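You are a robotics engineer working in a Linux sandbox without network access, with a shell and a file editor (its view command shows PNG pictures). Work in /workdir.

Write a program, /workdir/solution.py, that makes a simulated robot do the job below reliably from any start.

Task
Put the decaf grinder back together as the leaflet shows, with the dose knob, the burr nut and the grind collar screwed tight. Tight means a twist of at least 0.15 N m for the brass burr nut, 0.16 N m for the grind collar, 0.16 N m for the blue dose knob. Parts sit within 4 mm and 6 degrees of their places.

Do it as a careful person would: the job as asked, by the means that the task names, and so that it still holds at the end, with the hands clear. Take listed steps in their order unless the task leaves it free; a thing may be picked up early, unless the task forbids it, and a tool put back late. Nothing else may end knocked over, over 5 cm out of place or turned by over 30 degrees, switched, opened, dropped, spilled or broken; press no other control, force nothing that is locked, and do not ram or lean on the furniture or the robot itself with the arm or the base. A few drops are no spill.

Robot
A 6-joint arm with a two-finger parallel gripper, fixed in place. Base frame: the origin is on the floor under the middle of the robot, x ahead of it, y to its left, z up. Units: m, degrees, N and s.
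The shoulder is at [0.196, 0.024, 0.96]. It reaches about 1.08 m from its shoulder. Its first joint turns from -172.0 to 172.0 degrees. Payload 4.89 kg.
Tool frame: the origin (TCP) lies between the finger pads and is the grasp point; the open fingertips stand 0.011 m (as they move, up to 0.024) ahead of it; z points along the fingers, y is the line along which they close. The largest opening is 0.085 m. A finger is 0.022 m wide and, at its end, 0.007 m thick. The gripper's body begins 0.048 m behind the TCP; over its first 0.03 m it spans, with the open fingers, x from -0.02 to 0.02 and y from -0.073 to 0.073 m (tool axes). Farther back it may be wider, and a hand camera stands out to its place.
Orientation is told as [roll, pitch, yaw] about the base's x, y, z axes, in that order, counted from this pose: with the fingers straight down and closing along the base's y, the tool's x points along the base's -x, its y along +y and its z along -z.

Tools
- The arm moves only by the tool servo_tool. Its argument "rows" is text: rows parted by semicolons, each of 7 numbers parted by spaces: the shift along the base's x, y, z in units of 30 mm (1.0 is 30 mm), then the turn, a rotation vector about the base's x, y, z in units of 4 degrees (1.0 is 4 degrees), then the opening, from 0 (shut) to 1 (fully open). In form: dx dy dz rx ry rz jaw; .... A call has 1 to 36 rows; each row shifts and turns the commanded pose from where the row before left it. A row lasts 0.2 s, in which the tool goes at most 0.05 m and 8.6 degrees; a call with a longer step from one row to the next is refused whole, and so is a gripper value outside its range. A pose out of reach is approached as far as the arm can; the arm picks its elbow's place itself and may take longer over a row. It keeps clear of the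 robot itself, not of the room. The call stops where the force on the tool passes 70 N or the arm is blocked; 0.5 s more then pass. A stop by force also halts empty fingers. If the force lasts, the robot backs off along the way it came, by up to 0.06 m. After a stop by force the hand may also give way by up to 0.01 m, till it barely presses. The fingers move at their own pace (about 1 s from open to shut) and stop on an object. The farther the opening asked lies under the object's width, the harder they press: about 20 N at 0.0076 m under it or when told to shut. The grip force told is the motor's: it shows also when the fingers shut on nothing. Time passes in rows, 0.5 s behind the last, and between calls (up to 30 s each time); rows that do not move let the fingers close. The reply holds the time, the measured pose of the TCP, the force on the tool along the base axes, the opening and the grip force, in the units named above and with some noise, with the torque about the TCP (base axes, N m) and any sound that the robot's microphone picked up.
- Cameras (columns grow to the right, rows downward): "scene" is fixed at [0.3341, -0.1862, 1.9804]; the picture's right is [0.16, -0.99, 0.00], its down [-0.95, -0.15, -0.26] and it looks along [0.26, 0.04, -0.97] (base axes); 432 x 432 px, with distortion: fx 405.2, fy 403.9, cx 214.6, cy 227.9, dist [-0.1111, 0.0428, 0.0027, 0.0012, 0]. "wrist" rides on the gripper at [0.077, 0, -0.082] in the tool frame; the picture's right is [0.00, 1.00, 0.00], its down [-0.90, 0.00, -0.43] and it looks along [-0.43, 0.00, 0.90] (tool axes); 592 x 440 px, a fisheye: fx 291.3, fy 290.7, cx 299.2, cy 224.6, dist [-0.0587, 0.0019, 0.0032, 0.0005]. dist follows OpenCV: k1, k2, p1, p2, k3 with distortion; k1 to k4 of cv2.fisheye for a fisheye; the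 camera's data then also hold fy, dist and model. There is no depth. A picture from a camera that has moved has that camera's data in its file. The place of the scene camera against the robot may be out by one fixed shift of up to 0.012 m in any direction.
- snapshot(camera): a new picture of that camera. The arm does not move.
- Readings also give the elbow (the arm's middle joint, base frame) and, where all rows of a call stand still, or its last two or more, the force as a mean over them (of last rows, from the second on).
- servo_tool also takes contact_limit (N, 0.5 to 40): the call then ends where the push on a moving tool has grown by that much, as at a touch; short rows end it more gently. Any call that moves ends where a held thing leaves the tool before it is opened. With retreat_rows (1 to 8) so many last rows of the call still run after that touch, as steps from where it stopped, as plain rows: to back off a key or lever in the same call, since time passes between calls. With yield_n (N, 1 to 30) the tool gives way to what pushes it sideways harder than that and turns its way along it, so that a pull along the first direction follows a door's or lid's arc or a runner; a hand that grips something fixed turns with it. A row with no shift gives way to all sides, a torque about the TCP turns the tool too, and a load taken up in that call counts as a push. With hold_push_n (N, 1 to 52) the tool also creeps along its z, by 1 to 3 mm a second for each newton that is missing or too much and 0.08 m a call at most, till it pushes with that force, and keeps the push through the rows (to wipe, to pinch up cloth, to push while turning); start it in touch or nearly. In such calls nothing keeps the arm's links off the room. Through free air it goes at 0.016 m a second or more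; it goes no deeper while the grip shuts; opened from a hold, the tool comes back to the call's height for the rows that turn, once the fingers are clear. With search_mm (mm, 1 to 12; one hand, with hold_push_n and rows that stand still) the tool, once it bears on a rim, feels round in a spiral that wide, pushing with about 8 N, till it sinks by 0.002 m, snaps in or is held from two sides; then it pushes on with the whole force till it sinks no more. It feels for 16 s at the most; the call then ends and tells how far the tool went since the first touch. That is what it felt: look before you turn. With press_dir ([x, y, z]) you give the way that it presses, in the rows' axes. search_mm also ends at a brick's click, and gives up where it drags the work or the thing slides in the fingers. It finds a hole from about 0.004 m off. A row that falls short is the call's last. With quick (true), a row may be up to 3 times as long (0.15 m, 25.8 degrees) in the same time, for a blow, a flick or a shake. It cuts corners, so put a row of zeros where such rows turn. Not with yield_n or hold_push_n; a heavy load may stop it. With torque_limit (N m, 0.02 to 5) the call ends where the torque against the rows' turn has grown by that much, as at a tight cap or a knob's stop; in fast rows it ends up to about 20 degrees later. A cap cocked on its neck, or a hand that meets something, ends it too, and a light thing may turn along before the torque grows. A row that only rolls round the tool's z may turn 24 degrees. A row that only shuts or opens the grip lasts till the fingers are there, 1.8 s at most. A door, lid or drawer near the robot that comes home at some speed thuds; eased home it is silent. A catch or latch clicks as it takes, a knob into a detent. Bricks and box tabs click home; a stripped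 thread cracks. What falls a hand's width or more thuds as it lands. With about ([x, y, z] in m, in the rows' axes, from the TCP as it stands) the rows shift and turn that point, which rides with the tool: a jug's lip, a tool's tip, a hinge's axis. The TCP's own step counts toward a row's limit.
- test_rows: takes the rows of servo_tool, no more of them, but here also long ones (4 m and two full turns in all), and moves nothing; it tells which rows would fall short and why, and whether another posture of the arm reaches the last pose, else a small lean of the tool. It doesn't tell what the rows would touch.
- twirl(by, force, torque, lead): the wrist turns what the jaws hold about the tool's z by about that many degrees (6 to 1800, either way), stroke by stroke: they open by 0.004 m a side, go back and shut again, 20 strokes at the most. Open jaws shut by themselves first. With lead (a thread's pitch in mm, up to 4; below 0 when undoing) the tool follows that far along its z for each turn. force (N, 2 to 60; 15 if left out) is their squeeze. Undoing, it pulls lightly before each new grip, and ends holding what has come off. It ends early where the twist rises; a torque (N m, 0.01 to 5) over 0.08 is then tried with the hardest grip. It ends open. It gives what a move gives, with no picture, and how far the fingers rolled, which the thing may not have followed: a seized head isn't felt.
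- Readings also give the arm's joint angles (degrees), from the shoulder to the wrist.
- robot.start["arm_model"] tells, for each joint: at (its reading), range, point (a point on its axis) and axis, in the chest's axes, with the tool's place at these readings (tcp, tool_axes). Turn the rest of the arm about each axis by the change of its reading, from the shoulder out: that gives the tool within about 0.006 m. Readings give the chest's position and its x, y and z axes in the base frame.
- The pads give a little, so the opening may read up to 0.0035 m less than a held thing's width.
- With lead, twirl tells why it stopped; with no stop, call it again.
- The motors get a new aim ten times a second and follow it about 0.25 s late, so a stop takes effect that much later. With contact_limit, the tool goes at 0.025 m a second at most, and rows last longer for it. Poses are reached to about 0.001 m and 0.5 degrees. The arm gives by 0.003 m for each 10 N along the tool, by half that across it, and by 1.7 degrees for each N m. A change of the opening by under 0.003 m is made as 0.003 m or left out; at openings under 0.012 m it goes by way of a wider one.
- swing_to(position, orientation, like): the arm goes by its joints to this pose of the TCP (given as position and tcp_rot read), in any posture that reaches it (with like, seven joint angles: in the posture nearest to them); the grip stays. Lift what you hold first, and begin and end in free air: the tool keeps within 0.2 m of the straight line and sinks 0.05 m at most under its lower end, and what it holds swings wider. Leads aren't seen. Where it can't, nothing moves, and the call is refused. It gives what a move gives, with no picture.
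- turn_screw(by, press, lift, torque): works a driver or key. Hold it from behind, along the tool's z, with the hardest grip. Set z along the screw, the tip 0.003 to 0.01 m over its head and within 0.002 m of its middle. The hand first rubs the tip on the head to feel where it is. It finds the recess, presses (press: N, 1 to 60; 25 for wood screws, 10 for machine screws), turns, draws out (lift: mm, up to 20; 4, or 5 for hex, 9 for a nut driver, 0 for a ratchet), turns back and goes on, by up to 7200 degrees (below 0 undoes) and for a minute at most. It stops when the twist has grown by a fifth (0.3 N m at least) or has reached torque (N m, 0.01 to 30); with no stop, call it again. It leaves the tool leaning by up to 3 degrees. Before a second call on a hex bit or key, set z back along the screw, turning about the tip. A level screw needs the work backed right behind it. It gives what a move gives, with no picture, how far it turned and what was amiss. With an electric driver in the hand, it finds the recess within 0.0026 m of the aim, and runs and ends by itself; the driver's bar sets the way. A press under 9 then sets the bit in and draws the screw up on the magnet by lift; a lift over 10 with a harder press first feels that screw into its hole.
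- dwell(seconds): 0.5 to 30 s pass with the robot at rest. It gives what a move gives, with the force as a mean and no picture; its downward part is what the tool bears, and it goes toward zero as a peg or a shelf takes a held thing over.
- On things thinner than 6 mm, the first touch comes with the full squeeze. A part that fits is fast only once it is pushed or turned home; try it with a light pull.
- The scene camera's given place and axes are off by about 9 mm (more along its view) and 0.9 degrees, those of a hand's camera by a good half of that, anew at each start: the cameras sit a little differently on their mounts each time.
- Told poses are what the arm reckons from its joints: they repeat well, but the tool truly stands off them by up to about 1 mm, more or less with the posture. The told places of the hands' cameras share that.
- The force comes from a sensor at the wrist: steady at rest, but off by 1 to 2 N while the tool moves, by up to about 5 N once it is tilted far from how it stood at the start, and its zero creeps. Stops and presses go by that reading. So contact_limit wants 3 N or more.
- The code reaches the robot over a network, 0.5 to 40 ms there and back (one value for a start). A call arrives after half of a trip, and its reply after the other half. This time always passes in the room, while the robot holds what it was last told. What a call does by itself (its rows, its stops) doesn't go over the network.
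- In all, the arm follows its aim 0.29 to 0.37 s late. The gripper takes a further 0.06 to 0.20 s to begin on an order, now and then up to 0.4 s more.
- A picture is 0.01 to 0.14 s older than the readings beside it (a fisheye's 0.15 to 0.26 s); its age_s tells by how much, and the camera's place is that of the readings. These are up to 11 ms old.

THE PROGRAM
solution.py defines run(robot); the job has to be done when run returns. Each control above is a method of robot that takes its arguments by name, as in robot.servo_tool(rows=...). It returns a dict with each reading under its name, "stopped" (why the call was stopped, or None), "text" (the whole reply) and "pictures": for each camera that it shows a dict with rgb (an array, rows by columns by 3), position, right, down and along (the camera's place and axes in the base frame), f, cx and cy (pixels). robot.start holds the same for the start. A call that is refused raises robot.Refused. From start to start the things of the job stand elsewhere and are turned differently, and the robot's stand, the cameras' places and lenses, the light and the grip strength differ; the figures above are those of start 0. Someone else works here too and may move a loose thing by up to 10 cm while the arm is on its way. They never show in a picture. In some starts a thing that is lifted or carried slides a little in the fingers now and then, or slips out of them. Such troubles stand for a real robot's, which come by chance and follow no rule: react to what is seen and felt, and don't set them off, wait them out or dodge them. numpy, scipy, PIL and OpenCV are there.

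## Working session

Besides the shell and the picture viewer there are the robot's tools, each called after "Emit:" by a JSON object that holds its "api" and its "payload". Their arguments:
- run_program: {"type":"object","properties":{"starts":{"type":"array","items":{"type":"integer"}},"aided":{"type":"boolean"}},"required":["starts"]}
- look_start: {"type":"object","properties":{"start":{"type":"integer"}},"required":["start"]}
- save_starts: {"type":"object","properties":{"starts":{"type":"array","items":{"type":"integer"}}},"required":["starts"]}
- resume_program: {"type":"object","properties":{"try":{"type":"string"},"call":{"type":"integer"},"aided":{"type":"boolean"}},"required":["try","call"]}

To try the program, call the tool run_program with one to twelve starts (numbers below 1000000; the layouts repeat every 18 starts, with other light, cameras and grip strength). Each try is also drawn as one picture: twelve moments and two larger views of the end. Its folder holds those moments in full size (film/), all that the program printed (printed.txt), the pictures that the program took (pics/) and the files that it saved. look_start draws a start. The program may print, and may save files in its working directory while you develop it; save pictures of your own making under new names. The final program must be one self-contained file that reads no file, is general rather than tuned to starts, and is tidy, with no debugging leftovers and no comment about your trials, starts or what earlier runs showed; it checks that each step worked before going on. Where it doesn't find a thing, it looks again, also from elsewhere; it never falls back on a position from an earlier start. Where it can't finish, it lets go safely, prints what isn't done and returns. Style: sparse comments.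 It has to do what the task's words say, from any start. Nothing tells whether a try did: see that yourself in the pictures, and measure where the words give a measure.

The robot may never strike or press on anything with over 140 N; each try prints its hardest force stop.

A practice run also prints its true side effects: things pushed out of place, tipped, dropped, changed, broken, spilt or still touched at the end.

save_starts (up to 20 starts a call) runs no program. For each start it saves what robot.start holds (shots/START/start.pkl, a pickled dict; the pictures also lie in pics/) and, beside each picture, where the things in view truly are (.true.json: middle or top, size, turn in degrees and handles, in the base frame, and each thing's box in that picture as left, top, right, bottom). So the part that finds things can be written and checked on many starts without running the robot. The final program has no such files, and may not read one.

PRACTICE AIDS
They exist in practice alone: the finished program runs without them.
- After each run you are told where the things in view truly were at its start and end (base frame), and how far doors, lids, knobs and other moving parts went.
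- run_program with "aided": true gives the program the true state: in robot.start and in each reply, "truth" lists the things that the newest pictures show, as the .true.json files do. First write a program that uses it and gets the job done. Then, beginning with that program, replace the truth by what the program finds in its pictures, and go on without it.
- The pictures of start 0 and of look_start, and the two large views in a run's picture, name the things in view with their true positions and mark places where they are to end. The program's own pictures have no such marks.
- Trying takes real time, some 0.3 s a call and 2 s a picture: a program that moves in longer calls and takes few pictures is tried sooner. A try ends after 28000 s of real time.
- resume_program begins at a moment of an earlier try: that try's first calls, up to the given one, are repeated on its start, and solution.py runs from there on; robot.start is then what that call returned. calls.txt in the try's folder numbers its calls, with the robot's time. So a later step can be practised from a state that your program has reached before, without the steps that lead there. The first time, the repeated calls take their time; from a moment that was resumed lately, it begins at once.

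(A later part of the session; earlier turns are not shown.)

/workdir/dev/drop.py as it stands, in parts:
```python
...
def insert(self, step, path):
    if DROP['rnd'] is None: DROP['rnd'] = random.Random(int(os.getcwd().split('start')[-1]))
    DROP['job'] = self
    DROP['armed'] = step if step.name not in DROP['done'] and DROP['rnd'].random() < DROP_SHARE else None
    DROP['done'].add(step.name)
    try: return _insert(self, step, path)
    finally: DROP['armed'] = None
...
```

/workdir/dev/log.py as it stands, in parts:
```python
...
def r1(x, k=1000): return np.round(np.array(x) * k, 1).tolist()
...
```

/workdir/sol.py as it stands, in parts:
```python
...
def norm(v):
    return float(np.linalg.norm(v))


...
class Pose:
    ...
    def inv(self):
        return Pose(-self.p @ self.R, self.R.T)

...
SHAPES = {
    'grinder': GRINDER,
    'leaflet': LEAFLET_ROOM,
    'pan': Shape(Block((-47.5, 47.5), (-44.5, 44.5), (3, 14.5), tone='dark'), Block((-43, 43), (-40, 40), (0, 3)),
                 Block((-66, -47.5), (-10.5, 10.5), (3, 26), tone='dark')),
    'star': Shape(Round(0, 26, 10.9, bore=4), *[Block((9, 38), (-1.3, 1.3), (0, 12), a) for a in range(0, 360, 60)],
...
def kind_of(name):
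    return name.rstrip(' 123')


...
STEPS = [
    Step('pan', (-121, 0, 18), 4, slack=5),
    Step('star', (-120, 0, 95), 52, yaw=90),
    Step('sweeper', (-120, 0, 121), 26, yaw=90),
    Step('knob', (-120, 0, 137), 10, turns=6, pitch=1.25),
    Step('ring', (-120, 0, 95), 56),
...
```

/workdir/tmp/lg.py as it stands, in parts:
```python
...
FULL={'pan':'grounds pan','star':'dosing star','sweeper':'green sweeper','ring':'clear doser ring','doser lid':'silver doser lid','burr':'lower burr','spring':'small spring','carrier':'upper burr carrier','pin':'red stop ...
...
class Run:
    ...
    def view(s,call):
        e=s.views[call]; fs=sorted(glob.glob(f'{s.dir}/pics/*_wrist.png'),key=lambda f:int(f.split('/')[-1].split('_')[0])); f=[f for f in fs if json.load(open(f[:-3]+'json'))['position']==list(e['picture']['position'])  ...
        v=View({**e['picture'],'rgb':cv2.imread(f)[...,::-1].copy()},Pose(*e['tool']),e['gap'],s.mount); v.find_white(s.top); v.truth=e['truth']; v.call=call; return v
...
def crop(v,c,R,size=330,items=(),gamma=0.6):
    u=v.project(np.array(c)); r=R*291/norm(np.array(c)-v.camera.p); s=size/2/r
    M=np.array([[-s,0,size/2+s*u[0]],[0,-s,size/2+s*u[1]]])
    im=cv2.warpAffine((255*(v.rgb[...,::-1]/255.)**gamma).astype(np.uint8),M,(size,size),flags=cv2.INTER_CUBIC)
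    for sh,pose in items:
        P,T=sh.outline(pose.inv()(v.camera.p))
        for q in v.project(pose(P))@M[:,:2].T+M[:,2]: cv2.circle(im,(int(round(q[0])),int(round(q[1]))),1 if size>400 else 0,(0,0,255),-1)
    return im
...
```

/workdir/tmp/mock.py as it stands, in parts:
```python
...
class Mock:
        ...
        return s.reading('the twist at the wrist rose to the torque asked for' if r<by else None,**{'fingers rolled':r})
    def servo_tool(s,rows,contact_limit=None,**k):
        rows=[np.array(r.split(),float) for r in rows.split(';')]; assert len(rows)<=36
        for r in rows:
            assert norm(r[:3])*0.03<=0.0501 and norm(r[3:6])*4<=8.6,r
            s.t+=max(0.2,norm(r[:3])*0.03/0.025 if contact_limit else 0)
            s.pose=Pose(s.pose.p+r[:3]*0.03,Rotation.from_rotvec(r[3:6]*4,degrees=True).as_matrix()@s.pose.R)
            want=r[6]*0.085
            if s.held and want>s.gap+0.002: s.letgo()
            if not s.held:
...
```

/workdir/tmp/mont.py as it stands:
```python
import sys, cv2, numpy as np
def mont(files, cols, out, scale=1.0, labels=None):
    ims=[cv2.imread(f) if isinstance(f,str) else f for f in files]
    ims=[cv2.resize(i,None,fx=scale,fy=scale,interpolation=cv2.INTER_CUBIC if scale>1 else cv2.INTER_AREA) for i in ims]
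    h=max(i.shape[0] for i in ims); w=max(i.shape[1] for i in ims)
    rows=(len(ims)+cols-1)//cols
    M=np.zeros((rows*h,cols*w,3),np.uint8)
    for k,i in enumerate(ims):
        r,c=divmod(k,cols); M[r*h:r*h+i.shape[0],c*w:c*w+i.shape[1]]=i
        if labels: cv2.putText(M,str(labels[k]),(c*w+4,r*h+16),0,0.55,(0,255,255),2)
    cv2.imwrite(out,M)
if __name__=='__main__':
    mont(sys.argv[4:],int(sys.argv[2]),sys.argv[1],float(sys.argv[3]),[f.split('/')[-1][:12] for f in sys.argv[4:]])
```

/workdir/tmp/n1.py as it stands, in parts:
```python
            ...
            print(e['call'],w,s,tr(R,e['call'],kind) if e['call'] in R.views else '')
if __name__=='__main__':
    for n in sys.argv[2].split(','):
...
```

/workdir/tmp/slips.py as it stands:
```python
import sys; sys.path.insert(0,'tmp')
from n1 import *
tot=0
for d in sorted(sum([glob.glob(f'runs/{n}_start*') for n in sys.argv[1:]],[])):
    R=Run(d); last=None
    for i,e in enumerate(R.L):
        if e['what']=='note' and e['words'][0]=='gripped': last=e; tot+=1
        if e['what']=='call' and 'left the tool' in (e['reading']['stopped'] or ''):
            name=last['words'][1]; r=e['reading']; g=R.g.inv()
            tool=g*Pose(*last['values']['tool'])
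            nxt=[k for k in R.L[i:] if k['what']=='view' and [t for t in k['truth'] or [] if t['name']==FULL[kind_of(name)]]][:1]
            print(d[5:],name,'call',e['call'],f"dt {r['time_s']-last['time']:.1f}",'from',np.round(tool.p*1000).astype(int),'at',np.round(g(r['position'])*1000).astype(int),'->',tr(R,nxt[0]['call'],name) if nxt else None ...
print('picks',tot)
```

Emit:
{"api": "run_program", "payload": {"starts": [20,22,23,26,27,30,31,32], "aided": true}}

```text
start 20: the program ran to its end; ended at 2236 s after 1103 calls; force stops 0; side effects: gr board tipped; gr spring0 on the floor; gr spring2 on the floor; gr lower was dropped, not set down; gr collar was dropped, not set down; gr board was dropped, not set down; picture: runs/011_start20/film.png
truly, at the start (base frame, m): grounds pan middle [0.611, -0.289, 0.753], turned -86.0 degrees; dosing star middle [0.751, -0.147, 0.753], turned -86.0 degrees; green sweeper middle [0.628, -0.43, 0.748], turned -22.0 degrees; clear doser ring middle [0.759, -0.264, 0.771], turned -75.0 degrees; silver doser lid middle [0.764, -0.411, 0.755], turned -115.0 degrees; lower burr middle [0.75, 0.166, 0.753], turned 129.0 degrees; small spring middle [0.645, 0.187, 0.756], turned -15.0 degrees; upper burr carrier middle [0.877, 0.173, 0.767], turned -58.0 degrees; red stop pin middle [0.568, 0.111, 0.763], turned -9.0 degrees; bean hopper middle [0.927, -0.186, 0.795], turned -75.0 degrees; finger guard middle [0.596, -0.115, 0.77], turned 160.0 degrees; black hopper lid middle [0.946, -0.404, 0.755], turned -66.0 degrees; blue dose knob middle [0.588, 0.067, 0.747], turned 120.0 degrees; brass burr nut middle [0.693, 0.454, 0.747], turned -118.0 degrees; grind collar middle [0.891, 0.31, 0.769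], turned -89.0 degrees
truly, at the end (base frame, m): grounds pan middle [0.69, 0.0, 0.771], turned -90.0 degrees; dosing star middle [0.7, 0.0, 0.848], turned -90.0 degrees; green sweeper middle [0.68, -0.113, 0.751], turned 80.0 degrees; clear doser ring middle [0.702, 0.026, 0.867], turned -45.0 degrees; silver doser lid middle [0.764, -0.411, 0.755], turned -115.0 degrees; lower burr middle [0.805, 0.114, 0.753], turned 131.0 degrees; upper burr carrier middle [0.83, 0.0, 0.937], turned -91.0 degrees; red stop pin middle [0.82, -0.069, 0.913], turned -151.0 degrees; bean hopper middle [0.926, -0.151, 0.782], turned -56.0 degrees; finger guard middle [0.596, -0.115, 0.77], turned 160.0 degrees; black hopper lid middle [0.946, -0.404, 0.755], turned -66.0 degrees; blue dose knob middle [0.7, 0.0, 0.883], turned 120.0 degrees; brass burr nut middle [0.82, 0.0, 0.942], turned -177.0 degrees; grind collar middle [0.82, 0.0, 0.947], turned 103.0 degrees; decaf grinder body middle [0.806, -0.001, 0.845], turned -90.0 degrees
star: it slipped out of the fingers
star: it slipped out of the fingers
sweeper: it slipped out of the fingers
   FAILED the sweeper was not found
ring: it slipped out of the fingers
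   FAILED the ring was not found
burr: it slipped out of the fingers
burr: the fingers met something on their way
burr: the fingers met something on their way
burr: the fingers met something on their way
burr: the fingers met something on their way
burr: the fingers met something on their way
burr: the fingers met something on their way
burr: the fingers met something on their way
   FAILED the burr could not be fitted
nut: it slipped out of the fingers
spring 1: it slipped out of the fingers
spring 1: it is not where it was
spring 1: the fingers missed it
spring 1: the fingers missed it
spring 1: the fingers missed it
spring 1: the fingers missed it
spring 1: the fingers missed it
spring 1: the fingers missed it
   FAILED the spring 1 could not be fitted
spring 2: the hand did not get where it was sent
   FAILED the spring 2 cannot be gripped where it is
spring 3: it slipped out of the fingers
   FAILED the spring 3 was not found
collar: it slipped out of the fingers
pin: it slipped out of the fingers
hopper: it slipped out of the fingers
   FAILED the hopper was not found
The grinder is assembled.
time 2235.8 calls 1103 cpu 417

start 22: the program ran to its end; ended at 4202 s after 1501 calls; force stops 2, the hardest at 84 N; side effects: gr base tipped; gr stop on the floor; gr base was pushed out of place; picture: runs/011_start22/film.png
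truly, at the start (base frame, m): grounds pan middle [0.599, -0.353, 0.753], turned -4.0 degrees; dosing star middle [0.742, -0.197, 0.753], turned -84.0 degrees; green sweeper middle [0.594, -0.125, 0.748], turned 111.0 degrees; clear doser ring middle [0.722, -0.316, 0.771], turned -88.0 degrees; silver doser lid middle [0.706, -0.528, 0.755], turned -171.0 degrees; lower burr middle [0.753, 0.116, 0.753], turned -161.0 degrees; upper burr carrier middle [0.88, 0.127, 0.767], turned -63.0 degrees; red stop pin middle [0.686, 0.137, 0.763], turned -96.0 degrees; bean hopper middle [0.957, -0.501, 0.79], turned -1.0 degrees; finger guard middle [0.72, -0.419, 0.77], turned 127.0 degrees; black hopper lid middle [0.904, -0.368, 0.755], turned -91.0 degrees; blue dose knob middle [0.591, 0.222, 0.747], turned 172.0 degrees; brass burr nut middle [0.7, 0.336, 0.747], turned -27.0 degrees; grind collar middle [0.851, 0.312, 0.769], turned 138.0 degrees
truly, at the end (base frame, m): 
star: it slipped out of the fingers
   FAILED the star was not found
sweeper: it slipped out of the fingers
sweeper: it is not where it was
sweeper: the fingers missed it
sweeper: the fingers missed it
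sweeper: the fingers missed it
sweeper: the fingers missed it
sweeper: the fingers missed it
sweeper: the fingers missed it
   FAILED the sweeper could not be fitted
ring: it does not go down on its seat
doser lid: it slipped out of the fingers
burr: it slipped out of the fingers
nut: it slipped out of the fingers
   FAILED the nut is on its thread but not surely tight
spring 1: it is not where it was
spring 1: it is not where it was
spring 1: it is not where it was
spring 1: it slipped out of the fingers
   FAILED the spring 1 cannot be gripped where it is
spring 2: it slipped out of the fingers
spring 2: it is not where it was
spring 2: it is not where it was
spring 2: it is not where it was
spring 2: it is not where it was
spring 2: it is not where it was
spring 2: it is not where it was
spring 2: it is not where it was
   FAILED the spring 2 could not be fitted
spring 3: it slipped out of the fingers
spring 3: it has not stayed on its seat
spring 3: it has not stayed on its seat
   FAILED the spring 3 cannot be gripped where it is
carrier: it slipped out of the fingers
carrier: it does not go down on its seat
carrier: it does not go down on its seat
carrier: it does not go down on its seat
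carrier: it does not go down on its seat
carrier: it does not go down on its seat
carrier: it does not go down on its seat
carrier: it does not go down on its seat
   FAILED the carrier could not be fitted
collar: it slipped out of the fingers
collar: it does not take on its thread
collar: it does not take on its thread
collar: it does not take on its thread
collar: it does not take on its thread
collar: it does not take on its thread
collar: it does not take on its thread
collar: it does not take on its thread
   FAILED the collar could not be fitted
pin: the hand did not get where it was sent
   FAILED the pin was not found
hopper: the hand did not get where it was sent
hopper: the hand did not get where it was sent
hopper: the hand did not get where it was sent
hopper: the hand did not get where it was sent
   FAILED the hopper was not found
The grinder is assembled.
time 4202.2 calls 1501 cpu 409

start 23: the program ran to its end; ended at 1411 s after 656 calls; force stops 1, the hardest at 70 N; side effects: gr lower was dropped, not set down; gr hopper was dropped, not set down; gr collar was dropped, not set down; picture: runs/011_start23/film.png
truly, at the start (base frame, m): grounds pan middle [0.517, -0.409, 0.753], turned 11.0 degrees; dosing star middle [0.678, -0.276, 0.753], turned -40.0 degrees; green sweeper middle [0.547, -0.298, 0.748], turned -140.0 degrees; clear doser ring middle [0.644, -0.415, 0.771], turned -86.0 degrees; silver doser lid middle [0.623, -0.584, 0.755], turned -56.0 degrees; lower burr middle [0.685, 0.066, 0.753], turned 136.0 degrees; small spring middle [0.667, 0.261, 0.748], turned 173.0 degrees; upper burr carrier middle [0.807, 0.055, 0.767], turned -82.0 degrees; red stop pin middle [0.469, -0.157, 0.763], turned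 38.0 degrees; bean hopper middle [0.853, -0.27, 0.795], turned -108.0 degrees; finger guard middle [0.776, -0.618, 0.77], turned -170.0 degrees; black hopper lid middle [0.793, -0.418, 0.755], turned -94.0 degrees; blue dose knob middle [0.577, 0.223, 0.747], turned 65.0 degrees; brass burr nut middle [0.501, 0.237, 0.747], turned -64.0 degrees; grind collar middle [0.777, 0.212, 0.769], turned -91.0 degrees
truly, at the end (base frame, m): 
knob: it slipped out of the fingers
knob: it does not take on its thread
   FAILED there is no room to put the knob down
ring: the fingers met something on their way
ring: the fingers met something on their way
ring: it is not where it was
ring: the fingers met something on their way
ring: the fingers met something on their way
ring: the fingers met something on their way
ring: the fingers met something on their way
ring: the fingers met something on their way
   FAILED the ring could not be fitted
burr: it slipped out of the fingers
nut: it slipped out of the fingers
   FAILED the spring 1 cannot be gripped where it is
spring 2: it slipped out of the fingers
carrier: it slipped out of the fingers
   FAILED the carrier was not found
collar: it slipped out of the fingers
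collar: it slipped out of the fingers
collar: the hand did not get where it was sent
collar: the fingers missed it
collar: the fingers missed it
collar: the fingers missed it
collar: the fingers missed it
collar: the fingers missed it
   FAILED the collar could not be fitted
pin: it slipped out of the fingers
hopper: it slipped out of the fingers
   FAILED the hopper was not found
The grinder is assembled.
time 1411.2 calls 656 cpu 274

start 26: the program ran to its end; ended at 1831 s after 1021 calls; force stops 0; side effects: gr board was pushed out of place; picture: runs/011_start26/film.png
truly, at the start (base frame, m): grounds pan middle [0.612, -0.306, 0.753], turned -3.0 degrees; dosing star middle [0.704, -0.153, 0.753], turned -67.0 degrees; green sweeper middle [0.59, -0.005, 0.748], turned 46.0 degrees; clear doser ring middle [0.787, -0.303, 0.771], turned -103.0 degrees; silver doser lid middle [0.65, -0.483, 0.755], turned 17.0 degrees; lower burr middle [0.747, 0.134, 0.753], turned -128.0 degrees; small spring middle [0.627, 0.306, 0.748], turned 161.0 degrees; small spring middle [0.727, 0.451, 0.748], turned 47.0 degrees; upper burr carrier middle [0.876, 0.173, 0.767], turned -65.0 degrees; red stop pin middle [0.647, 0.424, 0.763], turned -105.0 degrees; bean hopper middle [0.933, -0.17, 0.795], turned -115.0 degrees; finger guard middle [0.862, -0.535, 0.77], turned -47.0 degrees; black hopper lid middle [1.055, -0.386, 0.755], turned -104.0 degrees; blue dose knob middle [0.576, 0.062, 0.747], turned -43.0 degrees; brass burr nut middle [0.93, 0.297, 0.747], turned 3.0 degrees; grind collar middle [0.855, 0.424, 0.769], turned -173.0 degrees
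truly, at the end (base frame, m): grounds pan middle [0.69, 0.001, 0.771], turned -91.0 degrees; dosing star middle [0.7, 0.0, 0.848], turned -151.0 degrees; clear doser ring middle [0.7, 0.0, 0.866], turned 41.0 degrees; silver doser lid middle [0.7, -0.001, 0.906], turned 47.0 degrees; upper burr carrier middle [0.859, 0.098, 0.772], turned -125.0 degrees; red stop pin middle [0.877, -0.147, 0.747], turned 122.0 degrees; bean hopper middle [0.999, -0.082, 0.778], turned -173.0 degrees; finger guard middle [0.862, -0.535, 0.77], turned -47.0 degrees; black hopper lid middle [1.055, -0.386, 0.755], turned -104.0 degrees; grind collar middle [0.82, 0.0, 0.947], turned 153.0 degrees; decaf grinder body middle [0.807, -0.001, 0.845], turned -90.0 degrees
pan: it slipped out of the fingers
pan: it slipped out of the fingers
star: it slipped out of the fingers
star: it slipped out of the fingers
sweeper: it slipped out of the fingers
knob: it slipped out of the fingers
   FAILED the knob was not found
ring: it slipped out of the fingers
burr: it slipped out of the fingers
nut: it slipped out of the fingers
spring 1: it slipped out of the fingers
spring 1: it is not where it was
spring 1: the fingers missed it
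spring 1: the fingers missed it
spring 1: the fingers missed it
spring 1: the fingers missed it
spring 1: the fingers missed it
spring 1: the fingers missed it
   FAILED the spring 1 could not be fitted
spring 2: the hand did not get where it was sent
spring 2: it slipped out of the fingers
spring 3: it slipped out of the fingers
spring 3: it has not stayed on its seat
spring 3: the fingers missed it
spring 3: the fingers missed it
spring 3: the fingers missed it
spring 3: the fingers missed it
spring 3: the fingers missed it
spring 3: the fingers missed it
   FAILED the spring 3 could not be fitted
carrier: the fingers met something on their way
carrier: the fingers met something on their way
carrier: the fingers met something on their way
carrier: the fingers met something on their way
carrier: the fingers met something on their way
carrier: it slipped out of the fingers
   FAILED the carrier was not found
collar: it slipped out of the fingers
pin: it slipped out of the fingers
   FAILED the pin was not found
hopper: it slipped out of the fingers
   FAILED the hopper cannot be gripped where it is
The grinder is assembled.
time 1830.5 calls 1021 cpu 287

start 27: the program ran to its end; ended at 1806 s after 879 calls; force stops 0; side effects: gr stop on the floor; picture: runs/011_start27/film.png
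truly, at the start (base frame, m): grounds pan middle [0.674, -0.337, 0.753], turned 10.0 degrees; dosing star middle [0.773, -0.196, 0.753], turned -129.0 degrees; green sweeper middle [0.69, -0.195, 0.748], turned -88.0 degrees; clear doser ring middle [0.856, -0.346, 0.771], turned -91.0 degrees; silver doser lid middle [0.719, -0.519, 0.755], turned -165.0 degrees; lower burr middle [0.679, 0.379, 0.753], turned 6.0 degrees; upper burr carrier middle [0.899, 0.137, 0.767], turned 150.0 degrees; red stop pin middle [0.861, 0.222, 0.763], turned 96.0 degrees; bean hopper middle [0.95, -0.221, 0.795], turned -86.0 degrees; finger guard middle [0.854, -0.491, 0.77], turned 45.0 degrees; black hopper lid middle [1.104, -0.228, 0.755], turned 108.0 degrees; blue dose knob middle [0.803, 0.219, 0.747], turned -66.0 degrees; brass burr nut middle [0.659, -0.007, 0.747], turned 136.0 degrees; grind collar middle [0.892, 0.362, 0.769], turned -17.0 degrees
truly, at the end (base frame, m): grounds pan middle [0.74, -0.05, 0.771], turned -90.0 degrees; green sweeper middle [0.77, 0.224, 0.748], turned 178.0 degrees; clear doser ring middle [0.75, -0.051, 0.866], turned -66.0 degrees; silver doser lid middle [0.749, -0.051, 0.906], turned -135.0 degrees; bean hopper middle [0.872, -0.05, 1.013], turned -74.0 degrees; finger guard middle [0.871, -0.049, 1.023], turned 76.0 degrees; black hopper lid middle [0.986, -0.154, 0.768], turned 127.0 degrees; grind collar middle [0.87, -0.05, 0.947], turned -40.0 degrees; decaf grinder body middle [0.857, -0.052, 0.845], turned -90.0 degrees
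pan: it slipped out of the fingers
pan: it slipped out of the fingers
sweeper: it slipped out of the fingers
sweeper: the fingers met something on their way
sweeper: the fingers met something on their way
sweeper: the fingers met something on their way
sweeper: the fingers missed it
sweeper: it is not where it was
sweeper: it is not where it was
sweeper: the fingers missed it
   FAILED the sweeper could not be fitted
knob: it slipped out of the fingers
knob: it is not where it was
ring: it slipped out of the fingers
burr: it slipped out of the fingers
nut: it slipped out of the fingers
spring 1: it slipped out of the fingers
   FAILED the spring 1 cannot be gripped where it is
spring 2: it slipped out of the fingers
spring 3: it slipped out of the fingers
carrier: it slipped out of the fingers
collar: it slipped out of the fingers
collar: it slipped out of the fingers
   FAILED the pin was not found
hopper lid: it slipped out of the fingers
   FAILED the hopper lid was not found
The grinder is assembled.
time 1806.1 calls 879 cpu 229

start 30: the program ran to its end; ended at 2448 s after 1310 calls; force stops 3, the hardest at 70 N; side effects: none; picture: runs/011_start30/film.png
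truly, at the start (base frame, m): grounds pan middle [0.274, -0.443, 0.753], turned -47.0 degrees; dosing star middle [0.503, -0.427, 0.753], turned -134.0 degrees; green sweeper middle [0.363, -0.358, 0.748], turned -34.0 degrees; clear doser ring middle [0.379, -0.505, 0.771], turned -142.0 degrees; silver doser lid middle [0.288, -0.641, 0.755], turned 60.0 degrees; lower burr middle [0.517, -0.178, 0.753], turned -123.0 degrees; upper burr carrier middle [0.745, -0.25, 0.767], turned -123.0 degrees; red stop pin middle [0.48, -0.361, 0.763], turned 87.0 degrees; bean hopper middle [0.741, -0.585, 0.79], turned 136.0 degrees; finger guard middle [0.417, -0.809, 0.77], turned 166.0 degrees; black hopper lid middle [0.489, -0.677, 0.755], turned -156.0 degrees; blue dose knob middle [0.802, 0.01, 0.747], turned 59.0 degrees; grind collar middle [0.88, -0.133, 0.769], turned 75.0 degrees
truly, at the end (base frame, m): 
pan: it slipped out of the fingers
star: it slipped out of the fingers
sweeper: it slipped out of the fingers
   FAILED the sweeper was not found
knob: it slipped out of the fingers
ring: it slipped out of the fingers
doser lid: it slipped out of the fingers
burr: it slipped out of the fingers
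   FAILED the burr was not found
nut: it slipped out of the fingers
   FAILED the nut cannot be gripped where it is
spring 1: it slipped out of the fingers
spring 3: it is not where it was
spring 3: it slipped out of the fingers
spring 3: the fingers missed it
spring 3: the fingers missed it
spring 3: the fingers missed it
spring 3: the fingers missed it
spring 3: the fingers missed it
spring 3: the fingers missed it
   FAILED the spring 3 could not be fitted
carrier: the hand did not get where it was sent
carrier: it slipped out of the fingers
collar: it slipped out of the fingers
collar: it does not go down on its seat
collar: it does not go down on its seat
collar: it slipped out of the fingers
collar: it does not go down on its seat
collar: it does not go down on its seat
collar: it does not go down on its seat
collar: it does not go down on its seat
   FAILED the collar could not be fitted
pin: the hand did not get where it was sent
pin: the hand did not get where it was sent
pin: the hand did not get where it was sent
pin: the hand did not get where it was sent
pin: the hand did not get where it was sent
pin: it slipped out of the fingers
pin: the fingers met something on their way
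pin: the fingers met something on their way
   FAILED the pin could not be fitted
hopper: it slipped out of the fingers
hopper: it does not go down on its seat
hopper: it does not go down on its seat
hopper: it does not go down on its seat
guard: it slipped out of the fingers
guard: it sits off its place
guard: it sits off its place
guard: it sits off its place
guard: it sits off its place
guard: it sits off its place
hopper lid: it slipped out of the fingers
hopper lid: the fingers met something on their way
hopper lid: the fingers met something on their way
hopper lid: the fingers met something on their way
hopper lid: the fingers met something on their way
hopper lid: the fingers met something on their way
hopper lid: the fingers met something on their way
hopper lid: the fingers met something on their way
   FAILED the hopper lid could not be fitted
The grinder is assembled.
time 2448.2 calls 1310 cpu 265

start 31: the program ran to its end; ended at 1761 s after 917 calls; force stops 0; side effects: gr lower on the floor; picture: runs/011_start31/film.png
truly, at the start (base frame, m): grounds pan middle [0.622, -0.308, 0.753], turned 3.0 degrees; dosing star middle [0.694, -0.156, 0.753], turned -52.0 degrees; green sweeper middle [0.59, -0.117, 0.748], turned -132.0 degrees; clear doser ring middle [0.745, -0.27, 0.771], turned -90.0 degrees; silver doser lid middle [0.776, -0.391, 0.755], turned -1.0 degrees; lower burr middle [0.557, -0.008, 0.753], turned -153.0 degrees; upper burr carrier middle [0.901, 0.214, 0.767], turned 9.0 degrees; red stop pin middle [0.827, 0.138, 0.763], turned -67.0 degrees; bean hopper middle [0.769, -0.131, 0.779], turned -103.0 degrees; finger guard middle [0.956, -0.349, 0.77], turned 127.0 degrees; black hopper lid middle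 [1.084, -0.258, 0.755], turned 54.0 degrees; blue dose knob middle [0.811, 0.302, 0.747], turned -144.0 degrees; brass burr nut middle [0.785, 0.192, 0.747], turned -39.0 degrees; grind collar middle [0.84, 0.411, 0.769], turned 22.0 degrees
truly, at the end (base frame, m): grounds pan middle [0.69, 0.0, 0.771], turned -90.0 degrees; dosing star middle [0.717, -0.168, 0.753], turned -36.0 degrees; green sweeper middle [0.7, 0.0, 0.843], turned -91.0 degrees; clear doser ring middle [0.657, -0.158, 0.777], turned -32.0 degrees; silver doser lid middle [0.776, -0.391, 0.755], turned -1.0 degrees; lower burr middle [0.265, -0.03, 0.032], turned -172.0 degrees; small spring middle [0.631, 0.22, 0.754], turned 75.0 degrees; upper burr carrier middle [0.82, -0.003, 0.954], turned 95.0 degrees; bean hopper middle [0.782, -0.128, 0.778], turned -111.0 degrees; finger guard middle [0.956, -0.349, 0.77], turned 127.0 degrees; black hopper lid middle [1.084, -0.258, 0.755], turned 54.0 degrees; blue dose knob middle [0.7, 0.0, 0.883], turned 176.0 degrees; brass burr nut middle [0.809, 0.021, 0.92], turned -7.0 degrees; grind collar middle [0.822, 0.152, 0.769], turned -1.0 degrees; decaf grinder body middle [0.806, -0.002, 0.845], turned -90.0 degrees
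pan: it slipped out of the fingers
   FAILED the star was not found
knob: it slipped out of the fingers
ring: it slipped out of the fingers
   FAILED the ring was not found
burr: it slipped out of the fingers
   FAILED the burr was not found
nut: it slipped out of the fingers
nut: it is not where it was
nut: it is not where it was
nut: it is not where it was
nut: it is not where it was
nut: it is not where it was
nut: it is not where it was
nut: it is not where it was
   FAILED the nut could not be fitted
spring 1: it slipped out of the fingers
spring 2: it slipped out of the fingers
   FAILED the spring 2 cannot be gripped where it is
spring 3: it slipped out of the fingers
spring 3: the hand did not get where it was sent
spring 3: the fingers met something on their way
spring 3: the fingers met something on their way
spring 3: it is not where it was
spring 3: the fingers met something on their way
spring 3: it is not where it was
spring 3: the fingers met something on their way
   FAILED the spring 3 could not be fitted
carrier: it slipped out of the fingers
collar: it slipped out of the fingers
   FAILED the collar was not found
   FAILED the pin was not found
hopper: the fingers met something on their way
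hopper: the fingers met something on their way
hopper: the fingers met something on their way
hopper: the fingers met something on their way
hopper: the fingers met something on their way
hopper: the fingers met something on their way
hopper: the fingers met something on their way
hopper: the fingers met something on their way
   FAILED the hopper could not be fitted
The grinder is assembled.
time 1761.0 calls 917 cpu 331

start 32: the program ran to its end; ended at 1502 s after 767 calls; force stops 0; side effects: gr tray was dropped, not set down; gr collar was dropped, not set down; gr hopper was dropped, not set down; gr lower was dropped, not set down; picture: runs/011_start32/film.png
truly, at the start (base frame, m): grounds pan middle [0.186, -0.423, 0.753], turned -41.0 degrees; dosing star middle [0.317, -0.38, 0.753], turned -157.0 degrees; green sweeper middle [0.334, -0.236, 0.748], turned 72.0 degrees; clear doser ring middle [0.271, -0.511, 0.771], turned -136.0 degrees; silver doser lid middle [0.146, -0.61, 0.755], turned -16.0 degrees; lower burr middle [0.663, 0.033, 0.753], turned 161.0 degrees; upper burr carrier middle [0.668, -0.201, 0.767], turned -150.0 degrees; red stop pin middle [0.578, -0.287, 0.763], turned -109.0 degrees; bean hopper middle [0.609, -0.623, 0.79], turned -176.0 degrees; finger guard middle [0.384, -0.825, 0.77], turned -106.0 degrees; black hopper lid middle [0.343, -0.637, 0.755], turned -144.0 degrees; blue dose knob middle [0.862, -0.055, 0.747], turned -148.0 degrees; brass burr nut middle [0.624, -0.125, 0.747], turned 70.0 degrees; grind collar middle [0.793, -0.129, 0.769], turned 139.0 degrees; decaf grinder body middle [0.499, -0.359, 0.845], turned -135.0 degrees
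truly, at the end (base frame, m): grounds pan middle [0.417, -0.276, 0.771], turned -135.0 degrees; dosing star middle [0.424, -0.283, 0.848], turned -135.0 degrees; green sweeper middle [0.424, -0.283, 0.869], turned 44.0 degrees; clear doser ring middle [0.314, -0.331, 0.78], turned -98.0 degrees; silver doser lid middle [0.146, -0.61, 0.755], turned -16.0 degrees; lower burr middle [0.521, -0.223, 0.753], turned 113.0 degrees; red stop pin middle [0.46, -0.416, 0.913], turned -118.0 degrees; bean hopper middle [0.509, -0.368, 1.014], turned -178.0 degrees; black hopper lid middle [0.509, -0.368, 1.073], turned -102.0 degrees; blue dose knob middle [0.424, -0.283, 0.883], turned 169.0 degrees; grind collar middle [0.509, -0.367, 0.947], turned 58.0 degrees; decaf grinder body middle [0.499, -0.359, 0.845], turned -135.0 degrees
pan: it slipped out of the fingers
star: it slipped out of the fingers
sweeper: it slipped out of the fingers
knob: it slipped out of the fingers
ring: it slipped out of the fingers
   FAILED the ring was not found
burr: it slipped out of the fingers
   FAILED the burr was not found
nut: it slipped out of the fingers
   FAILED the nut was not found
spring 2: the fingers met something on their way
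carrier: it slipped out of the fingers
collar: it slipped out of the fingers
pin: it slipped out of the fingers
hopper: it slipped out of the fingers
guard: it is not where it was
guard: it slipped out of the fingers
hopper lid: it slipped out of the fingers
The grinder is assembled.
time 1501.8 calls 767 cpu 216
```

```bash
cd /workdir
cat > tmp/drops.py <<'E'
import sys; sys.path.insert(0,'tmp')
from n1 import *
def cases(*runs):
    out=[]
    for d in sorted(sum([glob.glob(f'runs/{n}_start*') for n in runs],[])):
        R=Run(d)
        for i,e in enumerate(R.L):
            if e['what']=='note' and e['words'][0]=='dropped':
                name=e['words'][1]; end=next((j for j in range(i,len(R.L)) if R.L[j]['what']=='state'),len(R.L))
                seg=R.L[i:end]; stop=next((j for j,k in enumerate(seg) if k['what']=='call' and k['args'].get('contact_limit')),len(seg))
                views=[k for k in seg[:stop] if k['what']=='view']; at=Pose(*e['values']['pose'])
                before=[t for k in R.L[:i] if k['what']=='view' for t in k['truth'] or [] if t['name']==FULL[kind_of(name)]]
                ts=[t for k in views for t in k['truth'] or [] if t['name']==FULL[kind_of(name)]]
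                if kind_of(name)=='spring': ts=[t for t in ts if all(norm(np.array(t['centre'])-b['centre'])>0.003 for b in before)]
                out.append(dict(R=R,run=d[5:],name=name,call=e['call'],t=e['values']['t'],at=at,true=ts[0] if ts else None,views=[k['call'] for k in views],failed=any(k['what']=='note' and k['words'][0]=='failed' for k in seg)))
    return out
if __name__=='__main__':
    C=cases(*sys.argv[1:]); order=[s.kind for s in STEPS]
    for c in sorted(C,key=lambda c:order.index(kind_of(c['name']))):
        g=c['R'].g.inv(); t=c['true']; f=lambda p:' '.join(f'{v:4.0f}' for v in g(p)*1000)
        print(f"{c['run'][-2:]} {c['name']:10s} c{c['call']:4d} t{c['t']:4.1f} |{f(c['at'].p)} ->",f"{f(np.array(t['centre']))} tilt {t.get('tilt',0):3d}" if t else '?','FAIL' if c['failed'] else '')
E
python3 tmp/drops.py 011
```

```text
26 pan        c  35 t 1.6 |-166 -252   81 -> -177 -296   13 tilt   0 
27 pan        c  37 t 2.0 |-167 -249   99 -> -178 -288   14 tilt   0 
30 pan        c  36 t 2.2 |-166 -253  100 -> -184 -294   14 tilt   0 
31 pan        c  36 t 1.0 |-174 -291   82 -> -190 -335   14 tilt   0 
32 pan        c  37 t 1.6 |-169 -241  136 -> -182 -313   14 tilt   0 
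20 star       c  52 t 1.2 | -90 -130  122 ->  -71 -151   13 tilt   0 
22 star       c  52 t 3.2 |-130  -20  182 -> ? FAIL
26 star       c  90 t 3.6 |-130  -20  182 -> -141 -258   13 tilt   0 
30 star       c  79 t 4.2 | -76 -134  123 ->  -72 -139   14 tilt   0 
32 star       c  72 t 2.2 |-128 -144   94 -> -125 -142   14 tilt   0 
20 sweeper    c 114 t 4.8 |-140  -79  135 -> -140 -112   11 tilt  90 FAIL
22 sweeper    c 141 t 3.2 |-120   -0  182 -> ? FAIL
26 sweeper    c 157 t 3.4 |-120    0  161 -> -120    0  129 tilt   0 
27 sweeper    c 107 t 3.0 |-120    1  182 -> -163 -118   12 tilt  90 FAIL
30 sweeper    c 111 t 4.4 |-130  -16  174 -> -210 -140   12 tilt  90 FAIL
32 sweeper    c 105 t 1.6 |-160  -20  160 -> -215  -24    9 tilt   0 
23 knob       c  93 t 4.4 |-130   40  160 ->   41   85   14 tilt  90 FAIL
26 knob       c 183 t 3.0 |-120   -0  162 -> -128   22  107 tilt  90 FAIL
27 knob       c 218 t 4.6 |-125   15  162 -> -145   56   32 tilt  43 
30 knob       c 201 t 4.0 |-170  101  115 -> -232  118    7 tilt 180 
31 knob       c 128 t 3.6 |-150   90  128 ->  -59  102    8 tilt   0 
32 knob       c 143 t 7.0 |-166  100  122 -> -199   98   12 tilt 154 
20 ring       c 223 t 6.2 |-120   -1  183 -> -118   27  127 tilt  33 FAIL
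26 ring       c 272 t 5.6 |-141  -30  184 -> -257 -220   31 tilt 180 
27 ring       c 308 t 3.4 |-160 -126  104 -> -168 -165   32 tilt   0 
30 ring       c 237 t 1.8 |-140 -191   58 -> -140 -214   32 tilt   0 
31 ring       c 189 t 4.0 |-140  -90  164 -> -169 -104   44 tilt  17 FAIL
32 ring       c 183 t 3.4 |-140  -91  164 -> -164 -112   41 tilt  12 FAIL
22 doser lid  c 471 t 7.6 |-140 -100  171 -> -146 -134   15 tilt   0 
30 doser lid  c 274 t 4.2 |-140 -170   65 -> -139 -194   16 tilt   0 
20 burr       c 493 t 3.0 |   0   71  224 ->  -15  115   13 tilt   0 FAIL
22 burr       c 509 t 4.0 |  -0    0  221 ->   17   44  201 tilt   0 
23 burr       c 207 t 3.2 |   0   30  225 -> ? 
26 burr       c 323 t 0.4 | -73  134  113 ->  -73  134   13 tilt   0 
27 burr       c 360 t 8.2 |   0    0  221 ->   -0   -0  184 tilt   0 
30 burr       c 312 t 4.0 | -30   -1  225 ->  -80   -3  188 tilt  30 FAIL
31 burr       c 277 t 2.0 |-200  -11  164 -> -555  -30 -707 tilt  53 FAIL
32 burr       c 271 t 5.2 | -80   91  225 ->  -85  104   31 tilt   2 FAIL
20 nut        c 565 t 3.2 | -40  209   40 ->  -49  260    7 tilt   0 
22 nut        c 604 t 0.6 | -90  330   14 -> -113  378    7 tilt   0 FAIL
23 nut        c 248 t 7.2 |   0   -0  221 -> ? 
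26 nut        c 367 t 1.2 | -30  200  106 ->  -35  212    7 tilt   0 
27 nut        c 404 t 3.0 | -99 -110  170 -> -122 -139    8 tilt   0 
30 nut        c 402 t 2.0 | -80   99  180 ->  -75   91    7 tilt 180 FAIL
31 nut        c 366 t 4.2 |  -0    0  225 ->   -9   20  182 tilt  90 FAIL
32 nut        c 359 t 5.6 |  -1    1  221 ->  -11   10  177 tilt 180 FAIL
20 spring 1   c 606 t 3.4 | -60    0  222 -> ? FAIL
20 spring 3   c 816 t 9.2 | -22  -38  224 ->  -50   -8  196 tilt   0 FAIL
22 spring 1   c 686 t 4.2 |  40   40  225 ->   40   73   26 tilt   0 FAIL
22 spring 2   c 711 t 7.8 | -22   38  225 ->  -14  293    6 tilt  90 FAIL
22 spring 3   c 790 t 6.0 | -21  -37  254 ->  -85 -318    6 tilt  90 FAIL
23 spring 2   c 298 t 3.8 | -31  100  201 -> ? 
26 spring 1   c 413 t 6.2 |  42   14  225 ->  112  311    6 tilt  90 FAIL
26 spring 2   c 505 t 0.4 | -70  410   14 ->  -86  448    8 tilt   0 
26 spring 3   c 552 t 6.4 | -22  -38  224 ->  -41  -19  196 tilt   0 FAIL
27 spring 1   c 447 t 5.8 |  40   49  224 ->   40   69   27 tilt   0 FAIL
27 spring 2   c 471 t 3.4 | -40  190  128 ->  -48  204    9 tilt   0 
27 spring 3   c 509 t 3.6 | -60  -80  225 ->  -47 -208    7 tilt  90 
30 spring 1   c 426 t 7.0 |  39   50  225 ->   82  155    7 tilt  90 
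30 spring 3   c 517 t 6.0 | -23  -38  225 -> -238   51    7 tilt  90 FAIL
31 spring 1   c 427 t 5.6 |  44   -0  225 ->   43    8  197 tilt   0 
31 spring 2   c 499 t 3.4 | -60   71  222 ->  -76   84    9 tilt   0 FAIL
31 spring 3   c 526 t 2.8 | -30  -11  225 -> -189  220   15 tilt  90 FAIL
22 carrier    c 948 t 3.6 |   0   19  225 ->    1   98   27 tilt   0 FAIL
23 carrier    c 351 t 4.0 |   0    0  224 -> ? FAIL
26 carrier    c 762 t 3.6 |   0   89  225 ->   39   98   32 tilt  70 FAIL
27 carrier    c 565 t 3.2 |  -1   50  225 ->   21  153   28 tilt   0 
30 carrier    c 594 t 3.4 |  -1   -0  225 ->  116  262   28 tilt   0 
31 carrier    c 614 t 1.6 |  43  191  166 ->  130  124   28 tilt   0 
32 carrier    c 525 t 3.0 | -15  233   78 ->   -2  229   28 tilt   0 
20 collar     c 923 t 6.8 |  -0   41  251 ->  110  462   29 tilt   0 
22 collar     c1162 t 2.2 |   0  230   14 -> ? FAIL
23 collar     c 440 t 4.6 |   0   90  225 -> ? FAIL
26 collar     c 851 t 7.4 |  10  384   21 ->    8  397   29 tilt   0 
27 collar     c 602 t 6.6 |   0   15  251 ->   56  389   30 tilt   0 
31 collar     c 693 t 6.2 |   0   91  251 ->    2  152   30 tilt   0 FAIL
32 collar     c 559 t 5.8 |   1   60  252 ->   -7  492   30 tilt   0 
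20 pin        c 988 t 2.4 |-161   70  141 -> -256  214    7 tilt  90 
23 pin        c 540 t 5.4 | -48 -118  187 -> ? 
26 pin        c 912 t 9.4 |   1  -68  229 ->   57 -147    7 tilt  90 FAIL
30 pin        c 903 t 3.0 |  -0  -69  223 ->  -19  -93    8 tilt  90 FAIL
32 pin        c 613 t 0.8 |  -9  106  160 ->   -8  103    8 tilt  90 
20 hopper     c1023 t 2.2 |  91  -93  190 ->  106 -150   42 tilt  50 FAIL
23 hopper     c 575 t 4.0 |   1   -1  250 -> ? FAIL
26 hopper     c1001 t 1.8 | 101 -107  160 ->  179  -82   38 tilt  61 FAIL
30 hopper     c 982 t 2.6 |  91  -90  201 -> ? 
32 hopper     c 654 t 4.2 |  59  -60  251 ->   85 -108   51 tilt   0 
30 guard      c1100 t 6.6 | 101 -110  247 -> ? 
32 guard      c 701 t 1.4 | 219 -360   14 ->  219 -436   31 tilt   0 
27 hopper lid c 799 t 4.8 |  88  -90  342 ->  115 -104   29 tilt   8 FAIL
30 hopper lid c1244 t 7.6 |  60  -60  338 -> ? FAIL
32 hopper lid c 739 t 2.2 | 180 -196   35 ->  179 -210   16 tilt   0 
```

```bash
cd /workdir && python3 tmp/slips.py 011 | cut -c1-190; python3 - <<'E'
import sys; sys.path.insert(0,'tmp')
from lg import *
for d in sorted(glob.glob('runs/01[01]_*')):
    R=Run(d); n=sum(e['words'][0]=='gripped' for e in R.notes)
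    s=[(e['words'][1],round((e['values']['pose'][0][2]-e['values']['old'][0][2])*1000,1),round(math.degrees(Rotation.from_matrix(e['values']['pose'][1]@e['values']['old'][1].T).magnitude()),1)) for e in R.notes if e['words'][0]=='hover']
    print(d[5:],n,[k for k in s if abs(k[1])>1.5 or k[2]>2])
E
```

```text
011_start20 star call 70 dt 1.9 from [ -71 -152   39] at [ -71 -152  158] -> [([-74.7, -157.5, 13.3], -85.0, 0, [0.0, 26.0])] []
011_start20 spring 1 call 798 dt 266.5 from [-220  -31   28] at [ 21 118 224] -> [([18.2, 407.5, 8.3], -66.0, 0, [0.0, 16.0])] ['heard: thud']
011_start22 spring 3 call 888 dt 51.8 from [-19 292  28] at [-23 -64 206] -> [([-18.0, -41.5, 212.2], 99.0, 0, [204.0, 220.0]), ([-18.0, -41.5, 196.2], -129.0, 180, [188.0, 204.0])] ['out of
011_start22 hopper call 1423 dt 33.9 from [  84 -467  107] at [ 67 -27 306] -> None ['stops so far: 2, the hardest at 84 N']
011_start22 hopper call 1462 dt 104.6 from [  84 -467  107] at [ -50 -271  277] -> None ['stops so far: 2, the hardest at 84 N']
011_start23 collar call 457 dt 5.5 from [ -1 145  61] at [  3  15 329] -> None []
011_start23 pin call 540 dt 6.0 from [-249  -58   54] at [ -48 -118  241] -> None ['heard: thud', 'stops so far: 1, the hardest at 70 N']
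011_start26 pan call 53 dt 1.6 from [-194 -349   35] at [-194 -349  115] -> [([-176.9, -299.7, 13.3], -20.0, 0, [0.0, 26.0])] []
011_start26 star call 124 dt 1.6 from [-142 -258   39] at [-142 -257  113] -> [([-142.9, -256.7, 13.3], 174.0, 0, [0.0, 26.0])] []
011_start26 spring 1 call 490 dt 103.5 from [-193  306   28] at [ 41  33 265] -> [([112.4, 311.2, 6.3], 25.0, 90, [-2.0, 13.0]), ([-92.6, 451.3, 8.3], 47.0, 0, [0.0, 16.0]), ([0.3, 306.2, 8.
011_start26 collar call 851 dt 2.5 from [ 35 424  62] at [ 11 384  83] -> [([8.4, 397.2, 29.3], -179.0, 0, [0.0, 58.0])] []
011_start27 pan call 54 dt 1.7 from [-179 -342   35] at [-179 -342  119] -> [([-177.8, -289.8, 14.2], -2.1, 0, [0.0, 26.0])] []
011_start27 collar call 675 dt 2.5 from [ 53 388  64] at [ 53 388 248] -> [([26.3, 477.9, 30.2], -6.1, 0, [0.0, 58.0])] ['heard: thud']
011_start30 star call 79 dt 2.4 from [ -62 -146   38] at [ -77 -133  161] -> [([-71.7, -139.2, 13.9], -88.8, 0, [0.0, 26.0])] ['heard: thud']
011_start30 spring 3 call 584 dt 92.9 from [-189  330   28] at [-14 -15 264] -> [([-237.8, 51.1, 6.9], 70.2, 90, [-2.0, 13.0]), ([44.5, 0.6, 196.9], 129.2, 180, [188.0, 204.0]), ([-21.4, 37.
011_start30 collar call 685 dt 2.6 from [ -5 329  61] at [  0 230  76] -> [([-3.8, 252.8, 29.9], 118.2, 0, [0.0, 58.0])] []
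011_start30 collar call 754 dt 1.6 from [  0 259  61] at [  0 253 115] -> [([7.4, 259.9, 29.9], 100.2, 0, [0.0, 58.0])] []
011_start30 collar call 874 dt 46.3 from [  0 260  62] at [ -63 -108  237] -> [([-33.0, -66.2, 161.9], -15.8, 79, [74.0, 248.0])] ['heard: thud']
011_start31 spring 3 call 552 dt 47.8 from [-30 100  31] at [-181  -73  117] -> [([-189.0, 220.2, 14.5], 75.0, 90, [6.0, 21.0])] []
011_start32 star call 72 dt 1.7 from [-128 -144   38] at [-128 -144  132] -> [([-124.8, -141.6, 14.2], -113.1, 0, [0.0, 26.0])] []
011_start32 carrier call 525 dt 1.5 from [-15 233  56] at [-15 233 133] -> [([-2.4, 228.6, 28.2], -109.1, 0, [0.0, 54.0])] []
picks 215
010_start0 20 []
010_start1 1 []
010_start10 17 []
010_start12 4 []
010_start3 7 []
010_start6 2 []
010_start8 21 [('collar', np.float64(-6.0), 0.0)]
010_start9 1 []
011_start20 19 [('carrier', np.float64(-0.3), 3.3)]
011_start22 35 [('carrier', np.float64(3.4), 5.6), ('carrier', np.float64(2.2), 5.6), ('carrier', np.float64(0.7), 5.4), ('carrier', np.float64(1.5), 5.3), ('carrier', np.float64(1.4), 4.9), ('carrier', np.float64(1.5), 2.4), ('carrier', np.float64(1.1), 3.1), ('carrier', np.float64(1.5), 6.9), ('carrier', np.float64(1.1), 6.2), ('collar', np.float64(-6.0), 0.0), ('collar', np.float64(-8.7), 0.0), ('collar', np.float64(-6.2), 0.0), ('collar', np.float64(-7.1), 2.4), ('collar', np.float64(-4.1), 0.0), ('collar', np.float64(-5.7), 0.0)]
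011_start23 19 []
011_start26 27 []
011_start27 31 [('ring', np.float64(-2.4), 0.0)]
011_start30 42 [('collar', np.float64(0.4), 2.9), ('collar', np.float64(-0.3), 2.3), ('collar', np.float64(0.4), 3.0), ('collar', np.float64(-2.0), 1.9), ('collar', np.float64(0.7), 2.2), ('collar', np.float64(-0.0), 2.4), ('collar', np.float64(0.3), 2.8), ('collar', np.float64(0.1), 2.2), ('hopper', np.float64(1.0), 3.2), ('hopper', np.float64(0.8), 2.2), ('hopper', np.float64(-0.2), 3.0), ('hopper', np.float64(0.4), 2.5), ('hopper', np.float64(1.6), 1.4)]
011_start31 16 [('carrier', np.float64(1.6), 5.1)]
011_start32 26 [('hopper lid', np.float64(-3.7), 0.0)]
```

```bash
cd /workdir && cat > tmp/n5.py <<'E'
import sys; sys.path.insert(0,'tmp')
from drops import *
C=cases('011'); pickle.dump([{k:v for k,v in c.items() if k!='R'} for c in C],open('tmp/cases011.pkl','wb'))
ims=[];lab=[]
for c in C:
    if not c['failed'] or c['run'][-2:]=='22': continue
    R=c['R']; g=R.g.inv()
    nx=[e for e in R.notes if e['call']>=c['call'] and e['words'][0]=='search'][:1]
    f=nx[0]['values']['found'].get(c['name']) if nx and nx[0]['call']<c['call']+60 else None
    if not c['true'] or c['true']['centre'][2]<0.7: print(c['run'][-2:],c['name'],'no truth',f and (round(f[0],2),r1(g(f[1])),round(f[2]))); continue
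    p=np.array(c['true']['centre']); sh=SHAPES[kind_of(c['name'])]
    print(c['run'][-2:],c['name'],r1(g(p)),c['true'].get('tilt'),'found',f and (round(f[0],2),r1(g(f[1])),round(f[2])))
    vs=[k for k in c['views'] if any(t['name']==c['true']['name'] and norm(np.array(t['centre'])-p)<0.003 for t in R.views[k]['truth'])]
    k=min(vs,key=lambda k:norm(np.array(R.views[k]['picture']['position'])-p))
    ims.append(crop(R.view(k),p,max(0.05,sh.radius*1.5),260)); lab.append(f"{c['run'][-2:]} {c['name']}")
mont(ims,7,'tmp/a.png',1,lab)
E
python3 tmp/n5.py
```

```text
20 sweeper [-139.7, -112.5, 11.3] 90 found None
20 ring [-117.8, 26.5, 127.3] 33 found (0.39, [-286.2, 175.9, 46.9], 90)
20 burr [-14.8, 114.5, 13.3] 0 found (0.69, [-14.7, 113.9, 0.2], 0)
20 spring 1 no truth (np.float64(0.48), [-189.4, 221.9, 13.2], 90)
20 spring 3 [-49.8, -8.5, 196.3] 0 found None
20 hopper [106.3, -150.4, 42.3] 50 found None
23 knob [40.8, 85.2, 14.2] 90 found (0.61, [39.0, 79.0, 11.8], 90)
23 carrier no truth None
23 collar no truth (0.77, [-1.4, 144.5, -0.5], 0)
23 hopper no truth None
26 knob [-127.8, 22.3, 107.3] 90 found None
26 spring 1 [112.4, 311.2, 6.3] 90 found None
26 spring 3 [-40.8, -18.8, 196.3] 0 found (np.float64(0.56), [116.9, 304.3, 5.2], 90)
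26 carrier [39.2, 98.2, 32.3] 70 found None
26 pin [57.1, -146.8, 7.3] 90 found None
26 hopper [179.2, -81.9, 38.3] 61 found (0.5, [137.9, -92.2, 13.4], 60)
27 sweeper [-162.5, -117.8, 12.2] 90 found (0.42, [-164.1, -119.4, 0.4], 0)
27 spring 1 [39.7, 68.9, 27.2] 0 found (np.float64(0.67), [48.1, 67.7, 23.2], 90)
27 hopper lid [115.5, -104.2, 29.2] 8 found None
30 sweeper [-209.5, -140.4, 11.9] 90 found None
30 burr [-79.9, -2.7, 187.9] 30 found None
30 nut [-74.6, 90.6, 6.9] 180 found (0.77, [-74.5, 90.1, 0.1], 0)
30 spring 3 [-237.8, 51.1, 6.9] 90 found None
30 pin [-18.8, -93.0, 7.9] 90 found None
30 hopper lid no truth (0.59, [125.2, -225.3, -0.0], 0)
31 ring [-168.9, -103.8, 43.5] 17 found None
31 burr no truth None
31 nut [-8.9, 20.2, 181.5] 90 found (0.43, [-147.1, 133.7, 17.8], 90)
31 spring 2 [-76.0, 84.2, 8.5] 0 found (np.float64(0.68), [-84.1, 84.8, 5.2], 90)
31 spring 3 [-189.0, 220.2, 14.5] 90 found (np.float64(0.46), [-171.4, -59.4, 23.2], 90)
31 collar [2.0, 152.2, 29.5] 0 found None
32 ring [-164.4, -111.8, 41.2] 12 found None
32 burr [-85.4, 103.6, 31.2] 2 found None
32 nut [-10.7, 10.1, 177.2] 180 found (0.47, [-147.4, 132.9, 17.8], 90)
```

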